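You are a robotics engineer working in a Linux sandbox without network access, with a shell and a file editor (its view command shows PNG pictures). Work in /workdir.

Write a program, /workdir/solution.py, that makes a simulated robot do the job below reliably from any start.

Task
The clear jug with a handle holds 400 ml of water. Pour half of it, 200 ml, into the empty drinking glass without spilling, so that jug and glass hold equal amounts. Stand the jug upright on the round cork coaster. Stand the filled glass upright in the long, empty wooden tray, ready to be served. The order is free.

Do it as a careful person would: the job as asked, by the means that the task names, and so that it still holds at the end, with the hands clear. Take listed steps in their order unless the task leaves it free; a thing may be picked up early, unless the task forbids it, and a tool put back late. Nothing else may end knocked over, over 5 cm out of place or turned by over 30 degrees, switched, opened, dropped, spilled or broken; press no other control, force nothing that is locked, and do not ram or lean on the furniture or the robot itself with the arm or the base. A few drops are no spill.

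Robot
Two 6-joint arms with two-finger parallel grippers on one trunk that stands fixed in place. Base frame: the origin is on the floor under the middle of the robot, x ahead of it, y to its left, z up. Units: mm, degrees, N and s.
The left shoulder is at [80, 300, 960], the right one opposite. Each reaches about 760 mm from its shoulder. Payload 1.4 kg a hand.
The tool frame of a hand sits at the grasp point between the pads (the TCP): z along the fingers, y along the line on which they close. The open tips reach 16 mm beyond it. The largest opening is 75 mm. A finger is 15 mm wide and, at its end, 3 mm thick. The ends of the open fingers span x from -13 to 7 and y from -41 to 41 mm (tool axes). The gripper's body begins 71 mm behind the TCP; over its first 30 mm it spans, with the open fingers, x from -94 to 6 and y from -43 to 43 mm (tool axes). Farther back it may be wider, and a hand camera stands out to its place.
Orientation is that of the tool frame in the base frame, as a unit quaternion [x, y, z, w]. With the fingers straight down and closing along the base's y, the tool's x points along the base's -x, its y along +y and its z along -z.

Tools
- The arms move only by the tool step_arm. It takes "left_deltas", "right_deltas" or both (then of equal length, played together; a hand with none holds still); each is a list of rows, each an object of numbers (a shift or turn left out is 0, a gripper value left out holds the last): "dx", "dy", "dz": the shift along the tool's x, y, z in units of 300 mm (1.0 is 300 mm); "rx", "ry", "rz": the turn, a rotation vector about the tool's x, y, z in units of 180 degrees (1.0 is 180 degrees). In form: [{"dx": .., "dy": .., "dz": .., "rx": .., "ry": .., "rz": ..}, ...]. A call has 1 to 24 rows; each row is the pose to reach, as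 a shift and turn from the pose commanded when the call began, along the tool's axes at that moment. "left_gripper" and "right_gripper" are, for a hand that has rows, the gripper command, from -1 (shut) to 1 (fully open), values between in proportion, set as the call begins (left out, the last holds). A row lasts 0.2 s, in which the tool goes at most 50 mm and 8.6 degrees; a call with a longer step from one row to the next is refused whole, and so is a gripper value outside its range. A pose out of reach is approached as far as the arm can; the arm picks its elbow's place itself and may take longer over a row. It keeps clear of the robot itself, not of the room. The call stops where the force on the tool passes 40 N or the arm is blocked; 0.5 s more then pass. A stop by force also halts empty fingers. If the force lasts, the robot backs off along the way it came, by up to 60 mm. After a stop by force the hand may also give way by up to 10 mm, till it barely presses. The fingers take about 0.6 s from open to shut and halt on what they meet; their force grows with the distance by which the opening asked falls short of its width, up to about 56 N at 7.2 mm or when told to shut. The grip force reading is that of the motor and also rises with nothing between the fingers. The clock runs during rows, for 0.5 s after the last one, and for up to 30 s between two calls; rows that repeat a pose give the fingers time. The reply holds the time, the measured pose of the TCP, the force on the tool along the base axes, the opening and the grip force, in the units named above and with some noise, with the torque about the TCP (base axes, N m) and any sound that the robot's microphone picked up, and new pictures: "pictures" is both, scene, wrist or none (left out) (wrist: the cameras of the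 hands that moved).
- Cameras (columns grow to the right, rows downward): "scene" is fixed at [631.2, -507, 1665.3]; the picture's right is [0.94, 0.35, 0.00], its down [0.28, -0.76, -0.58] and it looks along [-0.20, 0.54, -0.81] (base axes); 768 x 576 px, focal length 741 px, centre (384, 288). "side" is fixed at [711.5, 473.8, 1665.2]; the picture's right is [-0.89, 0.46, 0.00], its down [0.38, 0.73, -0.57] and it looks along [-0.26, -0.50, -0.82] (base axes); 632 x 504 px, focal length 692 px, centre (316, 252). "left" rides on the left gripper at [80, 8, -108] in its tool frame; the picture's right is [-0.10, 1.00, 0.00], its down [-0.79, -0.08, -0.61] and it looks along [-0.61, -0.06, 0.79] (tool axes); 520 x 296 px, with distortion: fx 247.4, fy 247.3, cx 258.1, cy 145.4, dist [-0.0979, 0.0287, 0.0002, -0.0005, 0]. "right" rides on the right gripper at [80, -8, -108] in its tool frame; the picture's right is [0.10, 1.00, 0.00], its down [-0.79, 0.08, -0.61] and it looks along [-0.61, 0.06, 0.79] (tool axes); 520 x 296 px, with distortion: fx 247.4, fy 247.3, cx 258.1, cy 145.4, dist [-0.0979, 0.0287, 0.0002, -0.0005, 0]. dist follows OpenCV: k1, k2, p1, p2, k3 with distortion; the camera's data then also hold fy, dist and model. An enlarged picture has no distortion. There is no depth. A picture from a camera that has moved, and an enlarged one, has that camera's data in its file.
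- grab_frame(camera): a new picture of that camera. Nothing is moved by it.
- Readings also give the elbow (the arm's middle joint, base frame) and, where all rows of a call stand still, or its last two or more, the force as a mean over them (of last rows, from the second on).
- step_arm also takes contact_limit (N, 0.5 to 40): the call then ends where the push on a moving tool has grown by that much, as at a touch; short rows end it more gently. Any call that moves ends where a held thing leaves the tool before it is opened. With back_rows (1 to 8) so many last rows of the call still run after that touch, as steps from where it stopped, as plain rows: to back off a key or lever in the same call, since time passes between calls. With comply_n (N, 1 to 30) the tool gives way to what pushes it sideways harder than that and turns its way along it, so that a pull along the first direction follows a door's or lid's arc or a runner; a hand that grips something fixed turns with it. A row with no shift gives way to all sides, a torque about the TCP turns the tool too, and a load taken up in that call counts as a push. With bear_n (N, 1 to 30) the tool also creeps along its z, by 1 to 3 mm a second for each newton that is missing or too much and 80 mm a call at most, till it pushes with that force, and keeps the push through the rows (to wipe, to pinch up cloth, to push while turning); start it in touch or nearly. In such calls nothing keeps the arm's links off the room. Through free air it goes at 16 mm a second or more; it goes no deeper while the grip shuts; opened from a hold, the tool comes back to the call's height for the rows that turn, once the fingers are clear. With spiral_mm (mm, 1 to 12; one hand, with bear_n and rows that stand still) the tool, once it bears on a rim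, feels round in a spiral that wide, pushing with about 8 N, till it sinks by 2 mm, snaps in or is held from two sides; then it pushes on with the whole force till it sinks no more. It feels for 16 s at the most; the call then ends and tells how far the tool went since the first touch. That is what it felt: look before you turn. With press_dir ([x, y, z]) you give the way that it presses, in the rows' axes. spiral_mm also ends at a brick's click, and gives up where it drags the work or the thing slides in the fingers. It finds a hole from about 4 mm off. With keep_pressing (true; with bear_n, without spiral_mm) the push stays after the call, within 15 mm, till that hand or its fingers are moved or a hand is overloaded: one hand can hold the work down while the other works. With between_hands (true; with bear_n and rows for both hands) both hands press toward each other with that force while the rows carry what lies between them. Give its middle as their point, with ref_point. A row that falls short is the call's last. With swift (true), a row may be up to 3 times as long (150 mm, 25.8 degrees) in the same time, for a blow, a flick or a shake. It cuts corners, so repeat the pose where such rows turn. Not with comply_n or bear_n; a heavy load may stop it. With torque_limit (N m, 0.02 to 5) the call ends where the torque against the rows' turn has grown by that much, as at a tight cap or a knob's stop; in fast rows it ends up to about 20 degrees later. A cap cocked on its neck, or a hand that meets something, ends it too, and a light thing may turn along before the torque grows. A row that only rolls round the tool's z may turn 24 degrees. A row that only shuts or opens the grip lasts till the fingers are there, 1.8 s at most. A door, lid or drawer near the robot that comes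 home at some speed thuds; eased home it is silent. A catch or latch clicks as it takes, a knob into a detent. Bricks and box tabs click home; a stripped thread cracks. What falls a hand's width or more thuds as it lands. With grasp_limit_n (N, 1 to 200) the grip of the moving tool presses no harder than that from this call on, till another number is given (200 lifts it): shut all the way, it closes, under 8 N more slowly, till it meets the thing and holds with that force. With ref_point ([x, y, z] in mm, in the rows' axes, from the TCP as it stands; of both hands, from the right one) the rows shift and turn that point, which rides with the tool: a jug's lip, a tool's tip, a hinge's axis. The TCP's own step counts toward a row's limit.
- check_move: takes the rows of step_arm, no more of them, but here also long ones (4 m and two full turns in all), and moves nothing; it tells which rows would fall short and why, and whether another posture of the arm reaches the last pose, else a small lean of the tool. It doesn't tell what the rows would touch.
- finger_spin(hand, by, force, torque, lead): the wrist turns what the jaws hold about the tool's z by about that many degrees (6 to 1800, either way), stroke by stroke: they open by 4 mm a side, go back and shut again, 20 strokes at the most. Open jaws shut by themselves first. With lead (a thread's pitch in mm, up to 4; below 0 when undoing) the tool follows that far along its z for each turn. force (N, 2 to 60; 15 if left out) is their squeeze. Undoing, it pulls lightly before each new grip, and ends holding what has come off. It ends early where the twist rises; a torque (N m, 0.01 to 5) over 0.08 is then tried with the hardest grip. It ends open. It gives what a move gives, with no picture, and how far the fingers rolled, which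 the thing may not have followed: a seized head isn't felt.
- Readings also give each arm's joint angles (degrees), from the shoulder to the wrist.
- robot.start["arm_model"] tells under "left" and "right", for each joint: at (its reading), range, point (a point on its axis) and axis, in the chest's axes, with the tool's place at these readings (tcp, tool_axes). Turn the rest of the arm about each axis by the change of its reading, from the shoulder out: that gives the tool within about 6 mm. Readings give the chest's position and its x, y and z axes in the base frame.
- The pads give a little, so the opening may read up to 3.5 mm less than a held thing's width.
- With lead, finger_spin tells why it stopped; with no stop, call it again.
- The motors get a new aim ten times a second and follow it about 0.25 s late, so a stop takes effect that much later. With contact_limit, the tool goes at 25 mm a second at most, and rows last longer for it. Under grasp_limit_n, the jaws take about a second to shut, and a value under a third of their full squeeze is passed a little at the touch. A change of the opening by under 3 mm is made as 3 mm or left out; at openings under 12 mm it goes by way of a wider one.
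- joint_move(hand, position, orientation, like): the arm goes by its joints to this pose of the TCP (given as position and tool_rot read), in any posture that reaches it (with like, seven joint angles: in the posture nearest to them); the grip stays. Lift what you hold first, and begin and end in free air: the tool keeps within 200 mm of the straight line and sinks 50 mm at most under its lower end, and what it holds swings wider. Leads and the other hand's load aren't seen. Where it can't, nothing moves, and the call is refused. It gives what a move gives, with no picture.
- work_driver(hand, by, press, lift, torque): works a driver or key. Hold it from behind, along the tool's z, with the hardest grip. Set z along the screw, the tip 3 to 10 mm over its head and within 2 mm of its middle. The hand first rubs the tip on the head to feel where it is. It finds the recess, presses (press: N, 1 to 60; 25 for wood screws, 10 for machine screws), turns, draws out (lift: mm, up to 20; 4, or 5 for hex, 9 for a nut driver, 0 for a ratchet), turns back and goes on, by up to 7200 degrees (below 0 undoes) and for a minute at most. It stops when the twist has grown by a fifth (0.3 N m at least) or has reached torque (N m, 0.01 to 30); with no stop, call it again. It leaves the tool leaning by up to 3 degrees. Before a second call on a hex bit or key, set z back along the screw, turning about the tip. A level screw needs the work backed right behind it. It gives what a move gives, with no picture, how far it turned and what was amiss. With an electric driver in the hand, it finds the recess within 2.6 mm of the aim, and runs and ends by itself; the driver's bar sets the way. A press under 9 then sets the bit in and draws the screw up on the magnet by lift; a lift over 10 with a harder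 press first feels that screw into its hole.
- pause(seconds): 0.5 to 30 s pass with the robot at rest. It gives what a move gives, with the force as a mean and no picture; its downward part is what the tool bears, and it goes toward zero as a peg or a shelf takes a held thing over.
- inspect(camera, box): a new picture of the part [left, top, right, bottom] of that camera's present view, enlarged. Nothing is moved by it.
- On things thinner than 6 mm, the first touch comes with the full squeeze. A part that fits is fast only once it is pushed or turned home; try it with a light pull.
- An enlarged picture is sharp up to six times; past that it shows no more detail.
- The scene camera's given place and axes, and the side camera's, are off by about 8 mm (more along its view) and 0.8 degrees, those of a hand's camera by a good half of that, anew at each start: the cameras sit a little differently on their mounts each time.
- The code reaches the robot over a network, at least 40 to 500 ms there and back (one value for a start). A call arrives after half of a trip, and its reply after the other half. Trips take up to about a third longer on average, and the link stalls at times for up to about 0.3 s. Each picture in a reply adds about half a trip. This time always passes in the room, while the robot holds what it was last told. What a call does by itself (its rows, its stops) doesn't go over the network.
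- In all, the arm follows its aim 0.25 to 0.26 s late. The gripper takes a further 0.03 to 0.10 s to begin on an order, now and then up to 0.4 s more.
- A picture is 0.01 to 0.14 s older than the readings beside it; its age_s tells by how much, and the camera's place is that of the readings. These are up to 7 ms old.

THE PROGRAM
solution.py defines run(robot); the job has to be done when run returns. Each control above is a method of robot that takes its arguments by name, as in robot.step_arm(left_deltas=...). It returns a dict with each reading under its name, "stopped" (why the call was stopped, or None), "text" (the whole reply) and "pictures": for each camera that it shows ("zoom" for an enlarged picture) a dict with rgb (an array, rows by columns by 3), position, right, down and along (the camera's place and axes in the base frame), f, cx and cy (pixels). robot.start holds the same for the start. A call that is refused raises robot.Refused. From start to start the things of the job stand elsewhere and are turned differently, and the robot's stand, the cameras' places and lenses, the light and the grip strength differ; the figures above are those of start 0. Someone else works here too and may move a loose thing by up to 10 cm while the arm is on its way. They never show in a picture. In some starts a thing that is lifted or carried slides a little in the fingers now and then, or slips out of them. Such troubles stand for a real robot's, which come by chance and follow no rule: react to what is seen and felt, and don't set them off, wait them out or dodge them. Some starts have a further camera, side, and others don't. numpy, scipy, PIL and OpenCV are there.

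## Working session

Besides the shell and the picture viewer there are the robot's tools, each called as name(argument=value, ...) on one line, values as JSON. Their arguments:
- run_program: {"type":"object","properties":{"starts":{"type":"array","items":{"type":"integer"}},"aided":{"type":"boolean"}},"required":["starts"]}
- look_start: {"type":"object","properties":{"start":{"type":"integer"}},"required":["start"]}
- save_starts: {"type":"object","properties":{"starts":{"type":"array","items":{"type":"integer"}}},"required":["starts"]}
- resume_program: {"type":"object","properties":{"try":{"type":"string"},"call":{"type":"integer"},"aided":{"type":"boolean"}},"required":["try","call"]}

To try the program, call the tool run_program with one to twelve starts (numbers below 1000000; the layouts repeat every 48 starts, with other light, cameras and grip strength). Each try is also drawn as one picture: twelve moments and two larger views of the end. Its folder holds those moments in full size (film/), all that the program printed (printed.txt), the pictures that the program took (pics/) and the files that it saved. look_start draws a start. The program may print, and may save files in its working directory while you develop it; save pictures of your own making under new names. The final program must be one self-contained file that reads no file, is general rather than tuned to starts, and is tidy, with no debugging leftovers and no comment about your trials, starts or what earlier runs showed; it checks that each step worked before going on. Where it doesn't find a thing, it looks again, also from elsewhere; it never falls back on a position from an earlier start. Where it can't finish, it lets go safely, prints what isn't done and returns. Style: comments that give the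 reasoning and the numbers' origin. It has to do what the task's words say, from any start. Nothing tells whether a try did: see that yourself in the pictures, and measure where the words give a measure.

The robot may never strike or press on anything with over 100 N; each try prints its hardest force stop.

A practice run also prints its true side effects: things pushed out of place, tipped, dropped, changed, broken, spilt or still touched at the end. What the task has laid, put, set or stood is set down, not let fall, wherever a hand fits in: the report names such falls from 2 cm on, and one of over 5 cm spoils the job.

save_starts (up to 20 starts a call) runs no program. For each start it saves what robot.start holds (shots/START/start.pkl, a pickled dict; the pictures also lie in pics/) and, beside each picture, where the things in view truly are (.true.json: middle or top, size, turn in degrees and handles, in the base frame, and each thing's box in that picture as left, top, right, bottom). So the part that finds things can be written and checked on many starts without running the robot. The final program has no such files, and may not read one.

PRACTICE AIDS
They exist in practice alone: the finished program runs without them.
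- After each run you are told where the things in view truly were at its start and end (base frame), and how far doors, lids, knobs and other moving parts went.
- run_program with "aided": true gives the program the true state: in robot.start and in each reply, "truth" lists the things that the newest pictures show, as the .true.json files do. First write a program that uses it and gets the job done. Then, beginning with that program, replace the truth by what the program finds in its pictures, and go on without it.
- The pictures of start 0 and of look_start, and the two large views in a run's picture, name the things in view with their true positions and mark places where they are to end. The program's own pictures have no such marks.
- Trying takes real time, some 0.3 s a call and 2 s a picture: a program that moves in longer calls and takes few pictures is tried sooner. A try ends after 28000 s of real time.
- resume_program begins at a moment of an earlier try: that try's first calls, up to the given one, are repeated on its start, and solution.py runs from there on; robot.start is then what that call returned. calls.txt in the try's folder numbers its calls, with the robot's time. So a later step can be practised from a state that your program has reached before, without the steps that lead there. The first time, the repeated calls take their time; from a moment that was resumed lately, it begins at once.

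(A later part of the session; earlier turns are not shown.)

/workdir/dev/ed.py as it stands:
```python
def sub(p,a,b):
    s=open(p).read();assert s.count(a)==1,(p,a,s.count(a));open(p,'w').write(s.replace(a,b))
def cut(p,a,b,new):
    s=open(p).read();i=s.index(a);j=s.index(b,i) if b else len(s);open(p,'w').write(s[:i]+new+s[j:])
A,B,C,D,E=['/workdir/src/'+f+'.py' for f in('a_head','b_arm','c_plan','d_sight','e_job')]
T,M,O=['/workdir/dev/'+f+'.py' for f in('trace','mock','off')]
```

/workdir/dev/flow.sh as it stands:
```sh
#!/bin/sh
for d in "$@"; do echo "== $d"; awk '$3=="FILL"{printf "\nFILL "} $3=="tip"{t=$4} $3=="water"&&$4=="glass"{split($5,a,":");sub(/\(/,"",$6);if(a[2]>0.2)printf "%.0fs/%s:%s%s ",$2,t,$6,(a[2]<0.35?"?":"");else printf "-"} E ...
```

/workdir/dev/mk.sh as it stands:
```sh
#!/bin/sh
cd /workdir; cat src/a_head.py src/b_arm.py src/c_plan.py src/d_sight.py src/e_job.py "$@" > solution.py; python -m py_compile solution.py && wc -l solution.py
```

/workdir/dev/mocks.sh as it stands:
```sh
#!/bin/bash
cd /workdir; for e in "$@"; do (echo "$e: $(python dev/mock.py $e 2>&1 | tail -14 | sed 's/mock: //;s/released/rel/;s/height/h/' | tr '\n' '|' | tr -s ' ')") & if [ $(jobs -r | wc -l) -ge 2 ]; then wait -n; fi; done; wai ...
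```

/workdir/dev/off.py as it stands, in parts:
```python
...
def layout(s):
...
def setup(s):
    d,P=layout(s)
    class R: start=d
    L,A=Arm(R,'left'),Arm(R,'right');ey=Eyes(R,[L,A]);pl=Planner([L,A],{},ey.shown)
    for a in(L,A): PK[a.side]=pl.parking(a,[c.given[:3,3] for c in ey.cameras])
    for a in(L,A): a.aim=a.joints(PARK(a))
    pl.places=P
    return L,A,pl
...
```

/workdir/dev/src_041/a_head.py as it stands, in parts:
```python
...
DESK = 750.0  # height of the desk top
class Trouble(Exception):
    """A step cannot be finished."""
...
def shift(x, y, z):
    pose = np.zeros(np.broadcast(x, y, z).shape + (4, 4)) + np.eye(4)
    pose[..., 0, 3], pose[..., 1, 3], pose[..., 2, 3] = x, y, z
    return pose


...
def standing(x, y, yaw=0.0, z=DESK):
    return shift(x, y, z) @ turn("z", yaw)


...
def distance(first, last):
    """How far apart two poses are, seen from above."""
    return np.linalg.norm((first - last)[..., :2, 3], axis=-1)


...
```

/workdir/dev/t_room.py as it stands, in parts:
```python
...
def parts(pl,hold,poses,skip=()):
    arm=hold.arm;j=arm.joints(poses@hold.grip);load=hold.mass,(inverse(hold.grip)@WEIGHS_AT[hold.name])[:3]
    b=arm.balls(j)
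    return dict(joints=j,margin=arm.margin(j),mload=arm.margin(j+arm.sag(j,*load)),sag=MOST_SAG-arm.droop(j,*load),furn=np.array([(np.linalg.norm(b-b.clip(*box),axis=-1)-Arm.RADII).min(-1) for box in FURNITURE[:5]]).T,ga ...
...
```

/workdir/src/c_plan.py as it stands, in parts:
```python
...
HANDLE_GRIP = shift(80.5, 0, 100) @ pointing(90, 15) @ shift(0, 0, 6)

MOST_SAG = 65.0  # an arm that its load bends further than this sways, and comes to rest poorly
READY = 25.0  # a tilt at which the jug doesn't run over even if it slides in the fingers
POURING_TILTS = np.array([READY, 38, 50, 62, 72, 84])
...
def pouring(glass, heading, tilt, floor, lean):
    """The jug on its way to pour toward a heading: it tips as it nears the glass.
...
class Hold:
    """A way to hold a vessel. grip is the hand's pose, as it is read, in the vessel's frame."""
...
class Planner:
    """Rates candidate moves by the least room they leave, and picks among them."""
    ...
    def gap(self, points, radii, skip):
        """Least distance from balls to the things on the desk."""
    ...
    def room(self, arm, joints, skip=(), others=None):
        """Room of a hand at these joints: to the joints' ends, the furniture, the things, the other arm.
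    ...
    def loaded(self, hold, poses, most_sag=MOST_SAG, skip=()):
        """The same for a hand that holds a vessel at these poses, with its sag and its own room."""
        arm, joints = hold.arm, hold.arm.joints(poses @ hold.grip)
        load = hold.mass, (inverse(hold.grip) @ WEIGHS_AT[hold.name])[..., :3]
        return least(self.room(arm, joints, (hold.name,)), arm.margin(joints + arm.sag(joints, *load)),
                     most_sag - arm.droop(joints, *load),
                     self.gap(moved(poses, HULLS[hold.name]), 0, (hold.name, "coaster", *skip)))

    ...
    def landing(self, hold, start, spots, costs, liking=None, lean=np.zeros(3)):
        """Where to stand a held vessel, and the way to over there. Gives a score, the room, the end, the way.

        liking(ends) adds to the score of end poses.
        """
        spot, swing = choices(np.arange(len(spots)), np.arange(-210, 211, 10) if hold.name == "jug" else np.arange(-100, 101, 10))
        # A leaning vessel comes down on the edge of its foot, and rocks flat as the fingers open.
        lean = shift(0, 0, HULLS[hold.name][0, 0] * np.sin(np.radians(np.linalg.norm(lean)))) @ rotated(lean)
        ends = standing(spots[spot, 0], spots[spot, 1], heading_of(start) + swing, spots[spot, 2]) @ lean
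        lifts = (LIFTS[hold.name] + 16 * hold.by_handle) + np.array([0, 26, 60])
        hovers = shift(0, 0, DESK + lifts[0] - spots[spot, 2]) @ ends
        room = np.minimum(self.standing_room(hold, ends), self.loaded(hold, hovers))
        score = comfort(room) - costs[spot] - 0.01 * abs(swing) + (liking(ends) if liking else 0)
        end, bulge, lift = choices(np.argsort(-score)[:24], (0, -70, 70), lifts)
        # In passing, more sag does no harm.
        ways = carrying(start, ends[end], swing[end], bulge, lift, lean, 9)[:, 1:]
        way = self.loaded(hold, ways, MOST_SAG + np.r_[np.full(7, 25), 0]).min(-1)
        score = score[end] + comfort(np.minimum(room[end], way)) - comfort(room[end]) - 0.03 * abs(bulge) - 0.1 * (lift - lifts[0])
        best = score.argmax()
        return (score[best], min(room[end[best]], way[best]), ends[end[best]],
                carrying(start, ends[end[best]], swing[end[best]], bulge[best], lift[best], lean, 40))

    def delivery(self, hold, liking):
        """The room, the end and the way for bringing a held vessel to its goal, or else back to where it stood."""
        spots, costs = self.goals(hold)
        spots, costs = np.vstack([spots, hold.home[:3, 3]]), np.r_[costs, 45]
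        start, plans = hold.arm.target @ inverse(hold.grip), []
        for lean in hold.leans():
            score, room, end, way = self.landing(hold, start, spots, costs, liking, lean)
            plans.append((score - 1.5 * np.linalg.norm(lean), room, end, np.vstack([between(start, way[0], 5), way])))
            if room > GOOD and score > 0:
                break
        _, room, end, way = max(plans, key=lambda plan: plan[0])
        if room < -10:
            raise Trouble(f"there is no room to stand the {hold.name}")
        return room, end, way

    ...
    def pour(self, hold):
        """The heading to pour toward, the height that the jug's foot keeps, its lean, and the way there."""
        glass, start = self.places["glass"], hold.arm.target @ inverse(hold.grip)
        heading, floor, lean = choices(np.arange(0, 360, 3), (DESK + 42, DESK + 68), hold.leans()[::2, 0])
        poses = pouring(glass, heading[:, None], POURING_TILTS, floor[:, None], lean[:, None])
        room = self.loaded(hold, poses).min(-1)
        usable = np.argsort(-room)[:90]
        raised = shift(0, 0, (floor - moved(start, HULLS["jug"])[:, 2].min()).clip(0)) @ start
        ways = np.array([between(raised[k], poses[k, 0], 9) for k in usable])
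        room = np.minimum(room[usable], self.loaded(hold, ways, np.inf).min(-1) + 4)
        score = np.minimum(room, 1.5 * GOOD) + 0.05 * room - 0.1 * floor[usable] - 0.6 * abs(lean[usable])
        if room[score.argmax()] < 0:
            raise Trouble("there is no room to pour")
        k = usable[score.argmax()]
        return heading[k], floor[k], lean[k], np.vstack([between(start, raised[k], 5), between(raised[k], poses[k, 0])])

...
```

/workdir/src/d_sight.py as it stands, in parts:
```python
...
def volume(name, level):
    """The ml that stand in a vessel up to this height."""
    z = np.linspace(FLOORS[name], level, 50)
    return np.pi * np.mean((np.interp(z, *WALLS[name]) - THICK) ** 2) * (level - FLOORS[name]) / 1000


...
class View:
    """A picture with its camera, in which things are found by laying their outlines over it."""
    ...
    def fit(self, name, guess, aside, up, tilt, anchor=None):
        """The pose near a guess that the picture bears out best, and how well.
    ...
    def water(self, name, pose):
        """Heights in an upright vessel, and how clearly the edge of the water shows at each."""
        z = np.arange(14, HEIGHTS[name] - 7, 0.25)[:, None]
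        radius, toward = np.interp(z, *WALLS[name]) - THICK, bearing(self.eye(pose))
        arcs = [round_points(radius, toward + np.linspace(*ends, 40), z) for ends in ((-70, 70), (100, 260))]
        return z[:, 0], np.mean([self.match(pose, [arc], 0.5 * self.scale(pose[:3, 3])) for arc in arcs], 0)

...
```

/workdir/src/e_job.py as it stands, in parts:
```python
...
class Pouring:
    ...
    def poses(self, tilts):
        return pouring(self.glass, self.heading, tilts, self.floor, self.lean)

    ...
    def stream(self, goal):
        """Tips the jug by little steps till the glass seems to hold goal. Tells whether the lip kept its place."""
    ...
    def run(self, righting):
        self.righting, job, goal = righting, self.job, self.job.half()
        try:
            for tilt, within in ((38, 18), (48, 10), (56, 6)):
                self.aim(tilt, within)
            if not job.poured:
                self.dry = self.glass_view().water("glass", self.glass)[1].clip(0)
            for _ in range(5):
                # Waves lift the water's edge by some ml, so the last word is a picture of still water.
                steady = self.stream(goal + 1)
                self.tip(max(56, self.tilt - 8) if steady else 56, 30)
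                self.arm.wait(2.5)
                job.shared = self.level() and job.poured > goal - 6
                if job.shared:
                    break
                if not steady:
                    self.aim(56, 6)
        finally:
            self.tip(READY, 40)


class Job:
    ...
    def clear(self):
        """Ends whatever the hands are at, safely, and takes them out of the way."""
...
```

```bash
cd /workdir/dev; cat > t_p.py <<'E'
exec(open('/workdir/dev/t_room.py').read().split("if __name__=='__main__':\n    L,A")[0])
L,A,pl=setup(0);P=pl.places;J=P['jug'];P.clear()
H=Hold(A,'jug',0.72,HANDLE_GRIP,J,True);hd=np.arange(0,360,3)
for xy in((485,93),(577,-17),(393,-22),(361,-77),(296,102),(511,177)):
  for ms in(65,72):
    Planner.loaded.__defaults__=(ms,());MOST_SAG=ms
    P['glass']=standing(*xy);poses=pouring(P['glass'],hd[:,None],POURING_TILTS,DESK+42,0);r=pl.loaded(H,poses).min(-1);k=r.argmax();p=parts(pl,H,poses[k])
    print(xy,ms,hd[k],'r%.0f'%r[k],'margin',p['mload'],'sag',ms-p['sag'],'furn',p['furn'].min(0)[:4],'own',p['own'].min().round(),'elbow',p['joints'][:,2].min().round())
E
python t_p.py
```

```text
(485, 93) 65 87 r12 margin [38. 30. 24. 20. 17. 15.] sag [53. 45. 39. 34. 32. 30.] furn [107. 142. 148.  88.] own 20.0 elbow 81.0
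(485, 93) 72 90 r16 margin [42. 35. 28. 24. 21. 19.] sag [56. 48. 42. 37. 34. 32.] furn [107. 141. 149.  89.] own 20.0 elbow 83.0
(577, -17) 65 72 r12 margin [36. 29. 23. 19. 16. 14.] sag [53. 45. 39. 35. 32. 31.] furn [107. 189. 199.  93.] own 20.0 elbow 77.0
(577, -17) 72 75 r16 margin [41. 33. 27. 23. 20. 18.] sag [56. 48. 42. 37. 35. 33.] furn [107. 193. 200.  93.] own 20.0 elbow 79.0
(393, -22) 65 96 r8 margin [18. 22. 25. 22. 21. 17.] sag [57. 48. 38. 31. 27. 23.] furn [107.  91. 158.  10.] own 20.0 elbow 128.0
(393, -22) 72 99 r12 margin [19. 22. 25. 20. 19. 16.] sag [60. 52. 42. 34. 30. 26.] furn [107.  96. 160.  16.] own 20.0 elbow 129.0
(361, -77) 65 189 r10 margin [10. 12. 13. 15. 16. 16.] sag [42. 44. 46. 50. 53. 54.] furn [107. 156. 235.  90.] own 20.0 elbow 62.0
(361, -77) 72 183 r13 margin [13. 16. 18. 20. 22. 13.] sag [41. 44. 48. 53. 56. 59.] furn [107. 145. 231.  82.] own 20.0 elbow 73.0
(296, 102) 65 108 r15 margin [24. 29. 28. 23. 19. 17.] sag [50. 40. 32. 26. 23. 21.] furn [107.  46.  87.  25.] own 20.0 elbow 116.0
(296, 102) 72 111 r18 margin [24. 29. 33. 27. 24. 21.] sag [54. 44. 35. 29. 26. 23.] furn [107.  58.  90.  26.] own 20.0 elbow 117.0
(511, 177) 65 87 r9 margin [32. 25. 20. 16. 14. 12.] sag [56. 49. 44. 40. 39. 37.] furn [107. 162. 150.  93.] own 20.0 elbow 46.0
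(511, 177) 72 90 r13 margin [36. 30. 24. 20. 17. 16.] sag [59. 52. 47. 42. 40. 39.] furn [107. 162. 151.  93.] own 20.0 elbow 49.0
```

```bash
cd /workdir; python - <<'E'
exec(open('dev/ed.py').read())
sub(C,'MOST_SAG = 65.0','MOST_SAG = 70.0')
sub(C,'np.r_[np.full(7, 25), 0]','np.r_[np.full(7, 20), 0]')
sub(C,'np.r_[costs, 45]','np.r_[costs, 62]')
sub(C,'''        if room[score.argmax()] < 0:
            raise Trouble("there is no room to pour")''','''        if room[score.argmax()] < -6:
            raise Trouble("there is no room to pour")''')
E
cd dev; cat > t_mv.py <<'E'
exec(open('/workdir/dev/t_room.py').read().split("if __name__=='__main__':\n    L,A")[0])
rnd=np.random.default_rng(int(sys.argv[1]));hd=np.arange(0,360,3);R=[]
for s in range(int(sys.argv[1]),36,2):
    L,A,pl=setup(s);P=pl.places;J=P.pop('jug');G=P['glass'];H=Hold(A,'jug',0.72,HANDLE_GRIP,J,True);k=0
    while k<8:
        a=rnd.uniform(0,7);d=rnd.uniform(40,100);g=shift(d*np.cos(a),d*np.sin(a),0)@G
        if pl.gap(g[None,:3,3],0,('glass',))<55 or distance(g,J)<110 or g[0,3]<230: continue
        k+=1;P['glass']=g;r=np.array([pl.loaded(H,pouring(g,hd[:,None],POURING_TILTS,DESK+fl,0)).min(-1) for fl in(42,68)]).max()
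        R.append(r)
        if r<7: print(s,g[:2,3].round(),r.round())
print(len(R),np.percentile(R,[1,5,10,50]))
E
(python t_mv.py 0 > /tmp/s0 & python t_mv.py 1 > /tmp/s1; wait); cat /tmp/s0 /tmp/s1
```

```text
14 [609. 164.] -10.0
14 [586. 190.] -8.0
16 [526. 247.] -9.0
144 [-9. 10. 10. 15.]
1 [452. 266.] 7.0
144 [ 9. 11. 12. 15.]
```

```bash
cd /workdir; awk '$2>=285 && $2<=366' runs/045_start28/log.txt | grep -E "water|tip|mouth" | cut -c1-120 | tr -s ' '
```

```text
175 286.9 tip 74.0 read 73.5
176 286.9 water glass 58.0:0.43 (172 ml) 66.8:0.28 (207 ml) [74]
177 286.9 mouth lip [ 10. 6. 114.] miss 7 tilt 74.1/74.0 lean -0 slid [1. 0. 0.]
178 290.3 tip 74.5 read 74.3
179 290.3 water glass 60.5:0.40 (182 ml) 66.5:0.31 (206 ml) [75]
180 290.3 mouth lip [ 11. 8. 114.] miss 8 tilt 74.8/74.5 lean -0 slid [1. 0. 0.]
181 293.9 tip 74.9 read 74.6
182 293.9 water glass 63.0:0.61 (192 ml) 67.0:0.35 (208 ml) [75]
183 293.9 mouth lip [ 12. 7. 113.] miss 7 tilt 75.1/74.9 lean -0 slid [ 1. 0. -0.]
184 297.3 tip 75.2 read 74.9
185 297.3 water glass 64.5:0.54 (198 ml) 78.2:0.30 (255 ml) [76]
186 297.3 mouth lip [ 11. 6. 112.] miss 6 tilt 75.4/75.2 lean -0 slid [1. 0. 0.]
187 300.9 tip 75.4 read 74.9
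188 300.9 water glass 66.0:0.46 (204 ml) 78.8:0.36 (257 ml) [76]
189 303.6 tip 67.4 read 67.0
191 307.1 water glass 63.5:0.65 (194 ml) 78.8:0.38 (257 ml) [68]
192 307.1 water glass 63.5:0.65 (194 ml) 78.8:0.39 (257 ml) [68]
193 307.1 mouth lip [ 7. 7. 112.] miss 8 tilt 67.8/67.4 lean -0 slid [1. 1. 2.]
194 311.8 tip 69.4 read 68.8
195 311.8 water glass 63.8:0.65 (195 ml) 79.2:0.37 (259 ml) [70]
196 311.8 mouth lip [ 11. 9. 117.] miss 10 tilt 69.5/69.4 lean -0 slid [1. 1. 2.]
197 315.5 tip 71.4 read 70.8
198 315.5 water glass 63.8:0.66 (195 ml) 79.0:0.38 (258 ml) [72]
199 315.5 mouth lip [ 10. 9. 118.] miss 11 tilt 71.5/71.4 lean -0 slid [1. 1. 1.]
200 318.9 tip 72.5 read 71.8
201 318.9 water glass 63.8:0.66 (195 ml) 79.2:0.39 (259 ml) [73]
202 318.9 mouth lip [ 10. 8. 115.] miss 8 tilt 72.3/72.5 lean -0 slid [1. 0. 1.]
203 322.4 tip 72.8 read 72.4
204 322.4 water glass 63.8:0.66 (195 ml) 79.0:0.39 (258 ml) [73]
205 322.4 mouth lip [ 11. 5. 111.] miss 5 tilt 73.9/72.8 lean -0 slid [1. 1. 0.]
206 325.9 tip 73.2 read 73.0
207 325.9 water glass 63.8:0.65 (195 ml) 79.2:0.38 (259 ml) [74]
208 325.9 mouth lip [ 10. 5. 111.] miss 5 tilt 74.3/73.2 lean -0 slid [1. 1. 0.]
209 329.5 tip 73.5 read 73.0
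210 329.5 water glass 63.8:0.66 (195 ml) 79.2:0.40 (259 ml) [74]
211 329.5 mouth lip [ 10. 7. 114.] miss 8 tilt 73.5/73.5 lean -0 slid [1. 0. 1.]
212 332.9 tip 73.9 read 73.7
213 332.9 water glass 63.8:0.63 (195 ml) 79.2:0.41 (259 ml) [75]
214 332.9 mouth lip [ 12. 7. 111.] miss 8 tilt 74.2/73.9 lean -0 slid [2. 0. 0.]
215 336.6 tip 74.2 read 73.9
216 336.6 water glass 63.8:0.66 (195 ml) 79.0:0.39 (258 ml) [75]
217 336.6 mouth lip [ 11. 7. 113.] miss 7 tilt 75.1/74.2 lean -0 slid [ 1. 1. -0.]
218 340.2 tip 74.6 read 74.4
219 340.2 water glass 63.8:0.66 (195 ml) 79.2:0.38 (259 ml) [75]
220 340.2 mouth lip [ 10. 8. 114.] miss 8 tilt 74.8/74.6 lean -0 slid [1. 0. 0.]
221 343.9 tip 75.0 read 74.4
222 343.9 water glass 63.8:0.65 (195 ml) 79.2:0.39 (259 ml) [75]
223 343.9 mouth lip [ 9. 7. 114.] miss 7 tilt 75.0/75.0 lean -0 slid [1. 0. 1.]
224 347.3 tip 75.3 read 74.4
225 347.3 water glass 64.0:0.66 (196 ml) 79.2:0.39 (259 ml) [75]
226 347.3 mouth lip [ 9. 8. 118.] miss 10 tilt 75.1/75.3 lean -0 slid [2. 0. 0.]
227 350.8 tip 75.7 read 75.3
228 350.8 water glass 63.8:0.64 (195 ml) 79.0:0.39 (258 ml) [76]
229 350.8 mouth lip [ 11. 8. 115.] miss 8 tilt 75.6/75.7 lean -0 slid [2. 0. 0.]
230 354.5 tip 76.0 read 75.5
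231 354.5 water glass 64.8:0.51 (199 ml) 79.2:0.37 (259 ml) [76]
232 354.5 mouth lip [ 11. 8. 115.] miss 8 tilt 75.8/76.0 lean -0 slid [ 2. 0. -0.]
233 358.0 tip 76.2 read 75.7
234 358.0 water glass 66.0:0.53 (204 ml) 79.5:0.29 (260 ml) [77]
235 360.6 tip 68.2 read 67.9
237 364.2 water glass 68.0:0.68 (212 ml) 79.2:0.26 (259 ml) [69]
```

```bash
cd /workdir; dev/flow.sh runs/041* runs/036* runs/033*| grep -v '^$' | sed 's/[0-9]*s\///g' | cut -c1-700; cat runs/045_start28/printed.txt | tail -20
```

```text
== run041_start10
FILL --------65.5:18 66.6:31 67.7:50 68.8:65 69.9:84 71.0:103 72.1:123 73.2:137 74.3:160 74.8:173 75.3:177 75.9:188 76.1:199 68.1:200 
== run041_start11
FILL --------65.5:21 66.6:37 67.7:57 68.8:77 69.9:94 71.0:109 72.1:129 73.1:150 73.6:165 74.0:176 74.4:185 74.6:197 66.6:191 66.6:191 68.6:191 70.6:192 72.3:192 72.7:192 73.1:192 73.5:192 73.9:192 74.4:199 66.4:193 66.4:193 68.4:193 70.4:193 72.3:194 72.7:193 73.1:193 73.5:193 73.9:193 74.3:193 74.7:200 66.7:195 
== run041_start16
FILL --------65.5:17? 66.6:28 67.7:47 68.8:63 69.9:80 71.0:102 72.1:118 73.2:135 74.2:155 74.8:169 75.3:176 75.8:185? 76.1:190 76.4:205 68.4:200 
== run041_start25
FILL --------65.5:19 66.6:32 67.7:53 68.8:69 69.9:92 71.0:106 72.1:121 73.2:144 73.9:158 74.6:171 75.1:184 75.3:187? 75.7:195? 75.9:198? 76.1:203? 68.1:199 
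== run041_start28
FILL --------65.5:14 66.6:34 67.7:56 68.8:77 69.9:95 71.0:111 72.1:134 73.2:151 74.1:166 74.8:177 75.3:181 75.9:193 76.1:199 76.3:206 68.3:204 
== run041_start3
FILL 
FILL --------65.5:16 66.6:32 67.7:55 68.8:70 69.9:92 71.0:112 72.1:129 73.2:146 74.1:163 74.7:175 75.1:185 75.5:193 75.7:196 75.9:204 67.9:194 67.9:194 69.9:194 71.9:194 72.4:194 72.8:194 73.1:194 73.5:194 73.9:194 74.3:194 74.7:194 75.1:194 75.4:193 75.8:196 76.1:199 76.3:203 68.3:206 
== run036_start10
FILL --------65.5:25 66.6:45 67.7:63 68.8:81 69.9:100 71.0:122 72.1:139 73.1:154 73.9:169 74.5:186 74.6:191 74.9:201 66.9:195 
== run036_start12
FILL -------64.4:9 65.5:26 66.6:43 67.7:54 68.8:68 69.9:88 71.0:106 72.1:125 73.2:143 73.8:167 73.8:180 73.8:184 74.2:183? 74.8:193 74.8:195 75.0:204 67.0:196 
== run036_start2
FILL --------65.5:16 66.6:30 67.7:53 68.8:69 69.9:92 71.0:114 72.1:128 73.2:148 73.8:157 74.6:173 74.8:184? 75.0:194 75.0:198 75.2:199 75.4:202? 67.4:204 
== run036_start9
FILL -------64.4:9 65.5:26 66.6:52 67.7:63 68.8:87 69.9:97 71.0:121 72.0:134 73.0:144 74.0:167 74.0:187 74.0:185 74.6:191? 74.8:199 66.8:201 
== run033_start0
FILL --------66.6:20 67.7:38 68.8:55 69.9:72 71.0:89 72.1:112 73.2:127 74.3:144 75.1:165 75.4:177 75.7:184 76.1:194 76.1:192 76.5:201 68.5:196 
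== run033_start2
FILL 
== run033_start4
FILL :273? -60.0:275? 61.1:275? 62.2:275? --65.5:19 66.6:32 67.7:49 68.8:66 69.9:87 71.0:108 72.1:127 73.0:148 73.6:156 74.4:175 74.4:185 74.6:193? 74.6:196 74.8:199 74.9:203 66.9:202 
== run033_start7
FILL ------64.4:7? 56.4:16 56.4:16 58.4:16 60.4:16 61.9:16 63.0:16 64.1:19 65.2:30 66.3:42 67.4:65? 68.5:82 69.6:97 70.7:120 71.8:135 72.9:153 73.8:166? 74.4:179 74.8:189 75.1:203? 67.1:200 
== run033_start8
FILL 
FILL ------64.4:7? 65.5:26 66.6:40 67.7:60 68.8:81 69.9:100 71.0:115 72.1:127 73.2:147 74.0:165 66.0:170 56.0:170 58.0:171 60.0:171 62.0:170 64.0:170 66.0:170 68.0:170 60.0:170 56.0:170 58.0:170 60.0:170 62.0:170 64.0:170 66.0:170 68.0:170 70.0:170 71.0:170 71.8:170 72.7:170 73.5:183 65.5:181 65.5:181 67.5:181 59.5:181 59.5:181 61.5:181 63.5:181 65.5:181 67.5:181 59.5:181 
FILL 40.0:184 58.0:184 60.0:184 62.0:183 64.0:183 66.0:183 68.0:184 70.0:183 71.7:183 72.3:183 72.9:183 73.5:183 65.5:183 65.5:183 67.5:183 69.5:182 61.5:183 61.5:183 63.5:182 65.5:182 67.5:182 59.5:183 59.5:183 61.5:183 63.5:183 65.5:183 67.5:183 69.5:183 61.5:183 61.5:183 63.5:183 65.5:183 67.5:183 69.5:182 61.5:183 
FILL 40.0:183 58.0:183 60.0:184 62.0:184 64.0:184 66.0:184 68.0:184 70.0:184 71.8:184 72.4:183 73.0:183 73.6:183 74.2:182 74.8:183 75.4:191 75.6:194 75.9:199 67.9:194 67.9:194 69.9:194 71.9:194 72.4:194 72.8:194 73.1:194 73.5:194 73.9:194 74.3:194 74.7:194 75.0:194 75.4:194 75.8:201 67.8:195 
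== run033_start9
FILL ------------64.4:14 65.5:26 66.6:46 
Done: the glass holds 212 ml.
```

```bash
cd /workdir; python - <<'E'
exec(open('dev/ed.py').read())
sub(E,'''                # Waves lift the water's edge by some ml, so the last word is a picture of still water.
                steady = self.stream(goal + 1)''','''                # Waves lift the water's edge by 4 ml on average, so the last word is a picture of still water.
                steady = self.stream(goal + 3)''')
sub(E,'job.poured > goal - 6','job.poured > goal - 8')
E
grep -h "water jug" runs/04*/log.txt runs/03[3-6]*/log.txt >/dev/null; for d in runs/03[3-6]* runs/041* runs/045*; do echo -n "$d: "; grep " water jug " $d/log.txt | awk '{split($5,a,":"); sub(/\(/,"",$6); printf "%s(%s) ",$6,a[2]}'; echo; done; cat shots/0/pics/000_scene.true.json | head -c 1500
```

```text
runs/033_start0: 386(0.45) 392(0.87) 
runs/033_start2: 394(0.59) 414(1.06) 408(1.11) 
runs/033_start4: 386(0.64) 402(0.80) 
runs/033_start7: 405(0.38) 410(0.79) 
runs/033_start8: 397(0.51) 413(0.90) 417(0.88) 
runs/033_start9: 395(0.61) 
runs/034_start2: 
runs/036_start10: 385(0.38) 420(0.99) 
runs/036_start12: 397(0.83) 395(0.56) 411(1.07) 
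runs/036_start2: 391(0.56) 404(1.05) 
runs/036_start9: 394(0.66) 
runs/041_start10: 391(0.64) 408(1.00) 
runs/041_start11: 394(0.54) 410(0.98) 
runs/041_start16: 394(0.53) 395(0.97) 
runs/041_start25: 392(0.45) 398(0.91) 
runs/041_start28: 411(0.70) 408(1.11) 
runs/041_start3: 402(0.51) 430(1.01) 421(0.99) 410(0.96) 
runs/045_start0: 388(0.65) 395(0.69) 404(0.74) 
runs/045_start10: 383(0.37) 407(1.00) 
runs/045_start18: 402(0.78) 401(0.71) 401(0.80) 400(0.80) 
runs/045_start23: 402(0.75) 407(0.99) 398(0.62) 417(1.09) 413(1.12) 
runs/045_start25: 391(0.45) 401(0.78) 
runs/045_start28: 398(0.68) 407(1.11) 
{"time_s": 0.0, "things": [{"name": "water jug", "centre": [555.0, -162.0, 834.0], "size": [140.0, 95.0, 168.0], "yaw": 56.0, "tilt": 0, "foot_top_z": [750.0, 918.0], "handles": [[591.0, -109.0, 857.0]], "box": [380, 407, 485, 530]}, {"name": "tumbler", "centre": [485.0, 93.0, 796.0], "size": [80.0, 78.0, 92.0], "yaw": -140.0, "tilt": 0, "foot_top_z": [750.0, 842.0], "box": [416, 255, 474, 334]}, {"name": "coaster", "top": [347.0, -28.0, 756.0], "size": [80.0, 80.0], "yaw": -84.0}, {"name": "string tray", "top": [710.0, 123.0, 754.0], "size": [242.0, 122.0], "yaw": -10.0}, {"name": "practice notebook", "centre": [470.0, 350.0, 758.0], "size": [155.0, 210.0, 13.0], "yaw": -84.0, "tilt": 0, "foot_top_z": [752.0, 765.0], "box": [409, 155, 549, 237]}, {"name": "pencil", "centre": [440.0, 465.0, 756.0], "size": [172.0, 8.0, 8.0], "yaw": 7.0, "tilt": 0, "foot_top_z": [752.0, 760.0], "box": [436, 130, 533, 149]}, {"name": "coaster", "centre": [347.0, -28.0, 753.0], "size": [100.0, 100.0, 6.0], "yaw": -84.0, "tilt": 0, "foot_top_z": [750.0, 756.0], "box": [287, 321, 357, 383]}, {"name": "computer mouse", "centre": [730.0, 295.0, 771.0], "size": [63.0, 112.0, 38.0], "yaw": -80.0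, "tilt": 0, "foot_top_z": [752.0, 790.0], "box": [597, 231, 671, 271]}, {"name": "string tray", "centre": [710.0, 123.0, 770.0], "size": [250.0, 130.0, 40.0], "yaw": -10.0, "tilt": 0, "foot_top_z": [750.0, 790.0], "box": [499, 262, 704, 418]}, {"name": "mahogany ukulele", "centre": [477.0, 770.0, 789.0], "sizegrep: runs/034_start2/log.txt: No such file or directory
```

```bash
cd /workdir/dev; cat > t_fill.py <<'E'
exec(open('/workdir/dev/off.py').read().split("if __name__")[0])
import os
S=sorted(map(int,os.listdir('/workdir/shots')))
for s in S[int(sys.argv[1])::2]:
    d,P=layout(s);o=[]
    for c in('scene','side'):
        p=dict(d['pictures'][c]);z=3
        p.update(rgb=cv2.resize(p['rgb'],None,fx=z,fy=z,interpolation=cv2.INTER_CUBIC),f=p['f']*z,cx=p['cx']*z,cy=p['cy']*z)
        v=View(d['pictures'][c]);pose,r=v.fit('jug',P['jug'],12,12,0.5)
        h,cl=v.water('jug',pose);cl[(h<50)|(h>95)]=0
        o.append('%.2f %3.0f (%.2f)'%(r,volume('jug',h[cl.argmax()]),cl.max()))
    print(s,*o,sep=' | ',flush=True)
E
(python t_fill.py 0 > /tmp/s0 & python t_fill.py 1 > /tmp/s1; wait); cat /tmp/s0 /tmp/s1 | sort -n
```

```text
0 | 0.50 401 (0.44) | 0.71 395 (0.57)
1 | 0.52 383 (0.29) | 0.68 401 (0.76)
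2 | 0.45 373 (0.40) | 0.63 410 (0.75)
3 | 0.47 367 (0.19) | 0.60 400 (0.73)
4 | 0.45 428 (0.33) | 0.70 411 (0.53)
5 | 0.53 385 (0.24) | 0.65 398 (0.72)
6 | 0.37 386 (0.31) | 0.49 373 (0.90)
7 | 0.55 373 (0.20) | 0.66 397 (0.83)
8 | 0.40 411 (0.17) | 0.66 358 (0.49)
9 | 0.54 395 (0.33) | 0.27 413 (0.64)
10 | 0.45 405 (0.55) | 0.84 389 (0.34)
11 | 0.48 410 (0.49) | 0.62 389 (0.82)
12 | 0.51 414 (0.62) | 0.41 355 (0.28)
13 | 0.50 392 (0.19) | 0.40 400 (0.16)
14 | 0.60 361 (0.19) | 0.72 411 (0.79)
15 | 0.44 394 (0.33) | 0.59 405 (0.78)
16 | 0.66 405 (0.79) | 0.43 364 (0.28)
17 | 0.51 424 (0.30) | 0.65 400 (0.78)
18 | 0.58 395 (0.79) | 0.47 355 (0.21)
19 | 0.09 428 (0.06) | 0.69 402 (0.93)
20 | 0.41 385 (0.32) | 0.68 398 (0.79)
21 | 0.54 417 (0.23) | 0.62 407 (0.75)
22 | 0.48 326 (0.48) | 0.55 408 (0.88)
23 | 0.66 392 (0.72) | 0.63 410 (0.89)
24 | 0.59 405 (0.60) | 0.42 411 (0.71)
25 | 0.42 402 (0.33) | 0.62 395 (0.74)
26 | 0.65 401 (0.85) | 0.25 424 (0.30)
27 | 0.63 374 (0.46) | 0.61 410 (0.48)
28 | 0.53 386 (0.33) | 0.65 385 (0.87)
29 | 0.49 370 (0.35) | 0.67 400 (0.91)
30 | 0.65 401 (0.86) | 0.61 398 (0.86)
31 | 0.44 389 (0.28) | 0.58 404 (0.68)
32 | 0.65 380 (0.68) | 0.51 337 (0.79)
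33 | 0.48 402 (0.42) | 0.61 397 (0.70)
34 | 0.51 361 (0.21) | 0.79 400 (0.75)
35 | 0.47 398 (0.48) | 0.62 395 (0.89)
48 | 0.53 385 (0.27) | 0.64 400 (0.50)
49 | 0.64 304 (0.20) | 0.68 395 (0.79)
50 | 0.39 413 (0.31) | 0.68 395 (0.81)
57 | 0.60 386 (0.30) | 0.61 395 (0.68)
60 | 0.53 383 (0.43) | 0.47 414 (0.65)
96 | 0.50 411 (0.42) | 0.74 407 (0.59)
105 | 0.57 394 (0.89) | 0.63 389 (0.70)
153 | 0.44 383 (0.43) | 0.59 410 (0.80)
201 | 0.81 395 (0.80) | 0.38 392 (0.42)
1017 | 0.67 405 (0.77) | 0.54 392 (0.61)
5001 | 0.83 394 (0.83) | 0.49 404 (0.18)
20002 | 0.46 349 (0.32) | 0.76 397 (0.95)
```

```bash
cd /workdir; dev/mk.sh dev/trace.py; dev/mocks.sh "23" "25"
```

```text
1690 solution.py
25:  rel jug h -3 t 81 call 55 tilt 0| rel jug h -5 t 225 call 197 tilt 0| rel glass h -3 t 298 call 256 tilt 0|Done: the glass holds 206 ml.|end: calls 264 t 312 cpu 51 water 204 spill 0 jug off 12 glass [-4. 8.] /tmp/mock9609|
23:  rel jug h -2 t 87 call 59 tilt 0| rel jug h -5 t 232 call 205 tilt 0| rel glass h -3 t 305 call 256 tilt 0|Done: the glass holds 205 ml.|end: calls 264 t 318 cpu 54 water 203 spill 0 jug off 10 glass [-5. 8.] /tmp/mock9598|
```

run_program(starts=[18,23,25,6,32,9], aided=true)

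```text
start 18: the program ran to its end; ended at 361 s after 280 calls; force stops 0; side effects: none; picture: runs/046_start18/film.png
truly, at the start (base frame, mm): water jug middle [454.0, -120.0, 834.0], turned -87.0 degrees; tumbler middle [470.0, 27.0, 796.0], turned 73.0 degrees; coaster top [315.0, -76.0, 756.0], turned 112.0 degrees; string tray top [671.0, -60.0, 754.0], turned 112.0 degrees; practice notebook middle [420.0, 350.0, 758.0], turned -84.0 degrees; pencil middle [390.0, 465.0, 756.0], turned 7.0 degrees; coaster middle [315.0, -76.0, 753.0], turned 112.0 degrees; computer mouse middle [680.0, 295.0, 771.0], turned -80.0 degrees; desk lamp arm middle [627.0, 355.0, 1181.0], turned to 0.1 degrees (shut -25.0, open 30.0); string tray middle [671.0, -60.0, 770.0], turned 112.0 degrees; mahogany ukulele middle [427.0, 770.0, 789.0], turned -26.0 degrees; desk pad middle [544.0, 654.0, 751.0], turned -90.0 degrees; keyboard middle [705.0, 565.0, 765.0], turned -86.0 degrees
truly, at the end (base frame, mm): water jug middle [334.0, -75.0, 840.0], turned -14.0 degrees; tumbler middle [675.0, -65.0, 800.0], turned 84.0 degrees; coaster top [317.0, -75.0, 756.0], turned 113.0 degrees; string tray top [671.0, -60.0, 754.0], turned 112.0 degrees; mahogany ukulele middle [427.0, 770.0, 789.0], turned -26.0 degrees; pencil middle [390.0, 465.0, 756.0], turned 7.0 degrees; practice notebook middle [420.0, 350.0, 758.0], turned -84.0 degrees; mahogany ukulele c string middle [426.0, 779.0, 818.0], slid to 0.0 (shut 0.0, open 3.0); desk pad middle [544.0, 654.0, 751.0], turned -90.0 degrees; desk lamp arm middle [627.0, 355.0, 1181.0], turned to 0.1 degrees (shut -25.0, open 30.0)
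truly, parts that move: desk lamp arm turns from -25 (shut) to 30 (open) degrees: 0.1 at the start, 0.1 to 0.1 on the way, 0.1 at the end; mahogany ukulele c string slides from 0 (shut) to 3 (open) mm: 0 at the start, 0 to 0 on the way, 0 at the end; mahogany ukulele g string slides from 0 (shut) to 3 (open) mm: 0 at the start, 0 to 0 on the way, 0 at the end; mahogany ukulele e string slides from 0 (shut) to 3 (open) mm: 0 at the start, 0 to 0 on the way, 0 at the end; mahogany ukulele a string slides from 0 (shut) to 3 (open) mm: 0 at the start, 0 to 0 on the way, 0 at the end; desk lamp button slides from 0 (shut) to 3 (open) mm: -0 at the start, -0 to -0 on the way, -0 at the end
Done: the glass holds 199 ml.

start 23: the program ran to its end; ended at 450 s after 297 calls; force stops 0; side effects: none; picture: runs/046_start23/film.png
truly, at the start (base frame, mm): water jug middle [537.0, -176.0, 834.0], turned -157.0 degrees; tumbler middle [393.0, -22.0, 796.0], turned -65.0 degrees; coaster top [364.0, -234.0, 756.0], turned -92.0 degrees; string tray top [655.0, 40.0, 754.0], turned -28.0 degrees; practice notebook middle [420.0, 300.0, 758.0], turned -84.0 degrees; coaster middle [364.0, -234.0, 753.0], turned -92.0 degrees; pencil middle [390.0, 415.0, 756.0], turned 7.0 degrees; computer mouse middle [680.0, 245.0, 771.0], turned -80.0 degrees; mahogany ukulele middle [427.0, 720.0, 789.0], turned -26.0 degrees; desk pad middle [544.0, 604.0, 751.0], turned -90.0 degrees; desk lamp arm middle [627.0, 305.0, 1181.0], turned to 0.1 degrees (shut -25.0, open 30.0); string tray middle [655.0, 40.0, 770.0], turned -28.0 degrees; keyboard middle [705.0, 515.0, 765.0], turned -86.0 degrees
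truly, at the end (base frame, mm): water jug middle [390.0, -234.0, 840.0], turned -1.0 degrees; tumbler middle [654.0, 40.0, 800.0], turned -65.0 degrees; coaster top [364.0, -233.0, 756.0], turned -91.0 degrees; string tray top [655.0, 40.0, 754.0], turned -28.0 degrees; mahogany ukulele middle [427.0, 720.0, 789.0], turned -26.0 degrees; pencil middle [390.0, 415.0, 756.0], turned 7.0 degrees; practice notebook middle [420.0, 300.0, 758.0], turned -84.0 degrees; desk pad middle [544.0, 604.0, 751.0], turned -90.0 degrees; coaster middle [364.0, -233.0, 753.0], turned -91.0 degrees
truly, parts that move: desk lamp arm turns from -25 (shut) to 30 (open) degrees: 0.1 at the start, 0.1 to 0.1 on the way, 0.1 at the end; desk lamp button slides from 0 (shut) to 3 (open) mm: -0 at the start, -0 to -0 on the way, -0 at the end
Done: the glass holds 198 ml.

start 25: the program ran to its end; ended at 369 s after 290 calls; force stops 0; side effects: none; picture: runs/046_start25/film.png
truly, at the start (base frame, mm): water jug middle [592.0, -204.0, 834.0], turned 97.0 degrees; tumbler middle [532.0, 30.0, 796.0], turned 53.0 degrees; coaster top [403.0, -203.0, 756.0], turned -31.0 degrees; string tray top [756.0, -88.0, 754.0], turned 104.0 degrees; coaster middle [403.0, -203.0, 753.0], turned -31.0 degrees; practice notebook middle [520.0, 300.0, 758.0], turned -84.0 degrees; pencil middle [490.0, 415.0, 756.0], turned 7.0 degrees; mahogany ukulele middle [527.0, 720.0, 789.0], turned -26.0 degrees; computer mouse middle [780.0, 245.0, 771.0], turned -80.0 degrees; desk pad middle [644.0, 604.0, 751.0], turned -90.0 degrees; string tray middle [756.0, -88.0, 770.0], turned 104.0 degrees; desk lamp arm middle [727.0, 305.0, 1181.0], turned to 0.1 degrees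 (shut -25.0, open 30.0); mahogany ukulele a string middle [546.0, 719.0, 818.0], slid to 0.0 (shut 0.0, open 3.0); mahogany ukulele e string middle [536.0, 724.0, 818.0], slid to 0.0 (shut 0.0, open 3.0)
truly, at the end (base frame, mm): water jug middle [395.0, -217.0, 840.0], turned -130.0 degrees; tumbler middle [747.0, -87.0, 800.0], turned 55.0 degrees; coaster top [404.0, -203.0, 756.0], turned -31.0 degrees; string tray top [756.0, -88.0, 754.0], turned 104.0 degrees; mahogany ukulele middle [527.0, 720.0, 789.0], turned -26.0 degrees; pencil middle [490.0, 415.0, 756.0], turned 7.0 degrees; mahogany ukulele g string middle [516.0, 734.0, 818.0], slid to 0.0 (shut 0.0, open 3.0); mahogany ukulele c string middle [526.0, 729.0, 818.0], slid to 0.0 (shut 0.0, open 3.0); mahogany ukulele e string middle [536.0, 724.0, 818.0], slid to 0.0 (shut 0.0, open 3.0); mahogany ukulele a string middle [546.0, 719.0, 818.0], slid to 0.0 (shut 0.0, open 3.0); felt pick middle [401.0, 821.0, 754.0], turned -90.0 degrees; practice notebook middle [520.0, 300.0, 758.0], turned -84.0 degrees
truly, parts that move: desk lamp arm turns from -25 (shut) to 30 (open) degrees: 0.1 at the start, 0.1 to 0.1 on the way, 0.1 at the end; mahogany ukulele a string slides from 0 (shut) to 3 (open) mm: 0 at the start, 0 to 0 on the way, 0 at the end; mahogany ukulele e string slides from 0 (shut) to 3 (open) mm: 0 at the start, 0 to 0 on the way, 0 at the end; mahogany ukulele g string slides from 0 (shut) to 3 (open) mm: 0 at the start, 0 to 0 on the way, 0 at the end; mahogany ukulele c string slides from 0 (shut) to 3 (open) mm: 0 at the start, 0 to 0 on the way, 0 at the end; top desk drawer unit drawer slides from 0 (shut) to 455 (open) mm: 0 at the start, 0 to 0 on the way, 0 at the end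; desk lamp button slides from 0 (shut) to 3 (open) mm: -0 at the start, -0 to -0 on the way, -0 at the end
Done: the glass holds 203 ml.

start 6: the program ran to its end; ended at 448 s after 324 calls; force stops 0; side effects: none; picture: runs/046_start6/film.png
truly, at the start (base frame, mm): water jug middle [552.0, -154.0, 834.0], turned 81.0 degrees; tumbler middle [479.0, 34.0, 796.0], turned 127.0 degrees; coaster top [400.0, -145.0, 756.0], turned 61.0 degrees; string tray top [699.0, -85.0, 754.0], turned 85.0 degrees; practice notebook middle [470.0, 300.0, 758.0], turned -84.0 degrees; pencil middle [440.0, 415.0, 756.0], turned 7.0 degrees; coaster middle [400.0, -145.0, 753.0], turned 61.0 degrees; mahogany ukulele middle [477.0, 720.0, 789.0], turned -26.0 degrees; computer mouse middle [730.0, 245.0, 771.0], turned -80.0 degrees; desk pad middle [594.0, 604.0, 751.0], turned -90.0 degrees; string tray middle [699.0, -85.0, 770.0], turned 85.0 degrees; desk lamp arm middle [677.0, 305.0, 1181.0], turned to 0.1 degrees (shut -25.0, open 30.0); mahogany ukulele a string middle [496.0, 719.0, 818.0], slid to 0.0 (shut 0.0, open 3.0); mahogany ukulele e string middle [486.0, 724.0, 818.0], slid to 0.0 (shut 0.0, open 3.0); keyboard middle [755.0, 515.0, 765.0], turned -86.0 degrees; mahogany ukulele c string middle [476.0, 729.0, 818.0], slid to 0.0 (shut 0.0, open 3.0)
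truly, at the end (base frame, mm): water jug middle [413.0, -153.0, 840.0], turned -43.0 degrees; tumbler middle [701.0, -84.0, 800.0], turned 140.0 degrees; coaster top [399.0, -146.0, 756.0], turned 62.0 degrees; string tray top [699.0, -85.0, 754.0], turned 85.0 degrees; mahogany ukulele middle [477.0, 720.0, 789.0], turned -26.0 degrees; pencil middle [440.0, 415.0, 756.0], turned 7.0 degrees; mahogany ukulele g string middle [466.0, 734.0, 818.0], slid to 0.0 (shut 0.0, open 3.0); mahogany ukulele c string middle [476.0, 729.0, 818.0], slid to 0.0 (shut 0.0, open 3.0); mahogany ukulele e string middle [486.0, 724.0, 818.0], slid to 0.0 (shut 0.0, open 3.0); mahogany ukulele a string middle [496.0, 719.0, 818.0], slid to 0.0 (shut 0.0, open 3.0); practice notebook middle [470.0, 300.0, 758.0], turned -84.0 degrees
truly, parts that move: desk lamp arm turns from -25 (shut) to 30 (open) degrees: 0.1 at the start, 0.1 to 0.1 on the way, 0.1 at the end; mahogany ukulele a string slides from 0 (shut) to 3 (open) mm: 0 at the start, 0 to 0 on the way, 0 at the end; mahogany ukulele e string slides from 0 (shut) to 3 (open) mm: 0 at the start, 0 to 0 on the way, 0 at the end; mahogany ukulele c string slides from 0 (shut) to 3 (open) mm: 0 at the start, 0 to 0 on the way, 0 at the end; mahogany ukulele g string slides from 0 (shut) to 3 (open) mm: 0 at the start, 0 to 0 on the way, 0 at the end; desk lamp button slides from 0 (shut) to 3 (open) mm: -0 at the start, -0 to -0 on the way, -0 at the end
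Done: the glass holds 199 ml.

start 32: the program ran to its end; ended at 254 s after 244 calls; force stops 0; side effects: none; picture: runs/046_start32/film.png
truly, at the start (base frame, mm): water jug middle [477.0, -149.0, 834.0], turned -17.0 degrees; tumbler middle [393.0, 69.0, 796.0], turned -130.0 degrees; coaster top [292.0, -180.0, 756.0], turned 85.0 degrees; string tray top [640.0, 102.0, 754.0], turned -163.0 degrees; practice notebook middle [420.0, 350.0, 758.0], turned -84.0 degrees; coaster middle [292.0, -180.0, 753.0], turned 85.0 degrees; pencil middle [390.0, 465.0, 756.0], turned 7.0 degrees; computer mouse middle [680.0, 295.0, 771.0], turned -80.0 degrees; string tray middle [640.0, 102.0, 770.0], turned -163.0 degrees; desk lamp arm middle [627.0, 355.0, 1181.0], turned to 0.1 degrees (shut -25.0, open 30.0); mahogany ukulele middle [427.0, 770.0, 789.0], turned -26.0 degrees; desk pad middle [544.0, 654.0, 751.0], turned -90.0 degrees; keyboard middle [705.0, 565.0, 765.0], turned -86.0 degrees
truly, at the end (base frame, mm): water jug middle [315.0, -178.0, 840.0], turned -16.0 degrees; tumbler middle [642.0, 102.0, 800.0], turned -117.0 degrees; coaster top [291.0, -180.0, 756.0], turned 85.0 degrees; string tray top [640.0, 102.0, 754.0], turned -163.0 degrees; mahogany ukulele middle [427.0, 770.0, 789.0], turned -26.0 degrees; pencil middle [390.0, 465.0, 756.0], turned 7.0 degrees; practice notebook middle [420.0, 350.0, 758.0], turned -84.0 degrees; mahogany ukulele c string middle [426.0, 779.0, 818.0], slid to 0.0 (shut 0.0, open 3.0); mahogany ukulele e string middle [436.0, 774.0, 818.0], slid to 0.0 (shut 0.0, open 3.0); desk pad middle [544.0, 654.0, 751.0], turned -90.0 degrees; coaster middle [291.0, -180.0, 753.0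], turned 85.0 degrees; desk lamp arm middle [627.0, 355.0, 1181.0], turned to 0.1 degrees (shut -25.0, open 30.0)
truly, parts that move: desk lamp arm turns from -25 (shut) to 30 (open) degrees: 0.1 at the start, 0.1 to 0.1 on the way, 0.1 at the end; mahogany ukulele c string slides from 0 (shut) to 3 (open) mm: 0 at the start, 0 to 0 on the way, 0 at the end; mahogany ukulele e string slides from 0 (shut) to 3 (open) mm: 0 at the start, 0 to 0 on the way, 0 at the end; desk lamp button slides from 0 (shut) to 3 (open) mm: -0 at the start, -0 to -0 on the way, -0 at the end; top desk drawer unit drawer slides from 0 (shut) to 455 (open) mm: 0 at the start, 0 to 0 on the way, 0 at the end
Done: the glass holds 204 ml.

start 9: the program ran to its end; ended at 311 s after 301 calls; force stops 0; side effects: none; picture: runs/046_start9/film.png
truly, at the start (base frame, mm): water jug middle [486.0, -180.0, 834.0], turned -64.0 degrees; tumbler middle [296.0, 102.0, 796.0], turned 106.0 degrees; coaster top [318.0, -136.0, 756.0], turned 47.0 degrees; string tray top [672.0, -34.0, 754.0], turned 105.0 degrees; practice notebook middle [420.0, 350.0, 758.0], turned -84.0 degrees; pencil middle [390.0, 465.0, 756.0], turned 7.0 degrees; coaster middle [318.0, -136.0, 753.0], turned 47.0 degrees; computer mouse middle [680.0, 295.0, 771.0], turned -80.0 degrees; desk lamp arm middle [627.0, 355.0, 1181.0], turned to 0.1 degrees (shut -25.0, open 30.0); mahogany ukulele middle [427.0, 770.0, 789.0], turned -26.0 degrees; string tray middle [672.0, -34.0, 770.0], turned 105.0 degrees; desk pad middle [544.0, 654.0, 751.0], turned -90.0 degrees; keyboard middle [705.0, 565.0, 765.0], turned -86.0 degrees
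truly, at the end (base frame, mm): water jug middle [335.0, -143.0, 840.0], turned -25.0 degrees; tumbler middle [676.0, -34.0, 800.0], turned 85.0 degrees; coaster top [318.0, -136.0, 756.0], turned 47.0 degrees; string tray top [672.0, -34.0, 754.0], turned 105.0 degrees; mahogany ukulele middle [427.0, 770.0, 789.0], turned -26.0 degrees; pencil middle [390.0, 465.0, 756.0], turned 7.0 degrees; mahogany ukulele g string middle [416.0, 784.0, 818.0], slid to 0.0 (shut 0.0, open 3.0); mahogany ukulele c string middle [426.0, 779.0, 818.0], slid to 0.0 (shut 0.0, open 3.0); mahogany ukulele e string middle [436.0, 774.0, 818.0], slid to 0.0 (shut 0.0, open 3.0); mahogany ukulele a string middle [446.0, 769.0, 818.0], slid to 0.0 (shut 0.0, open 3.0); felt pick middle [301.0, 871.0, 754.0], turned -90.0 degrees; thick old black string middle [377.0, 828.0, 753.0]; practice notebook middle [420.0, 350.0, 758.0], turned -84.0 degrees
truly, parts that move: desk lamp arm turns from -25 (shut) to 30 (open) degrees: 0.1 at the start, 0.1 to 0.1 on the way, 0.1 at the end; mahogany ukulele g string slides from 0 (shut) to 3 (open) mm: 0 at the start, 0 to 0 on the way, 0 at the end; mahogany ukulele c string slides from 0 (shut) to 3 (open) mm: 0 at the start, 0 to 0 on the way, 0 at the end; mahogany ukulele e string slides from 0 (shut) to 3 (open) mm: 0 at the start, 0 to 0 on the way, 0 at the end; mahogany ukulele a string slides from 0 (shut) to 3 (open) mm: 0 at the start, 0 to 0 on the way, 0 at the end; desk lamp button slides from 0 (shut) to 3 (open) mm: -0 at the start, -0 to -0 on the way, -0 at the end; top desk drawer unit drawer slides from 0 (shut) to 455 (open) mm: 0 at the start, 0 to 0 on the way, 0 at the end
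Trouble: the tray has been moved.
Done: the glass holds 204 ml.
```

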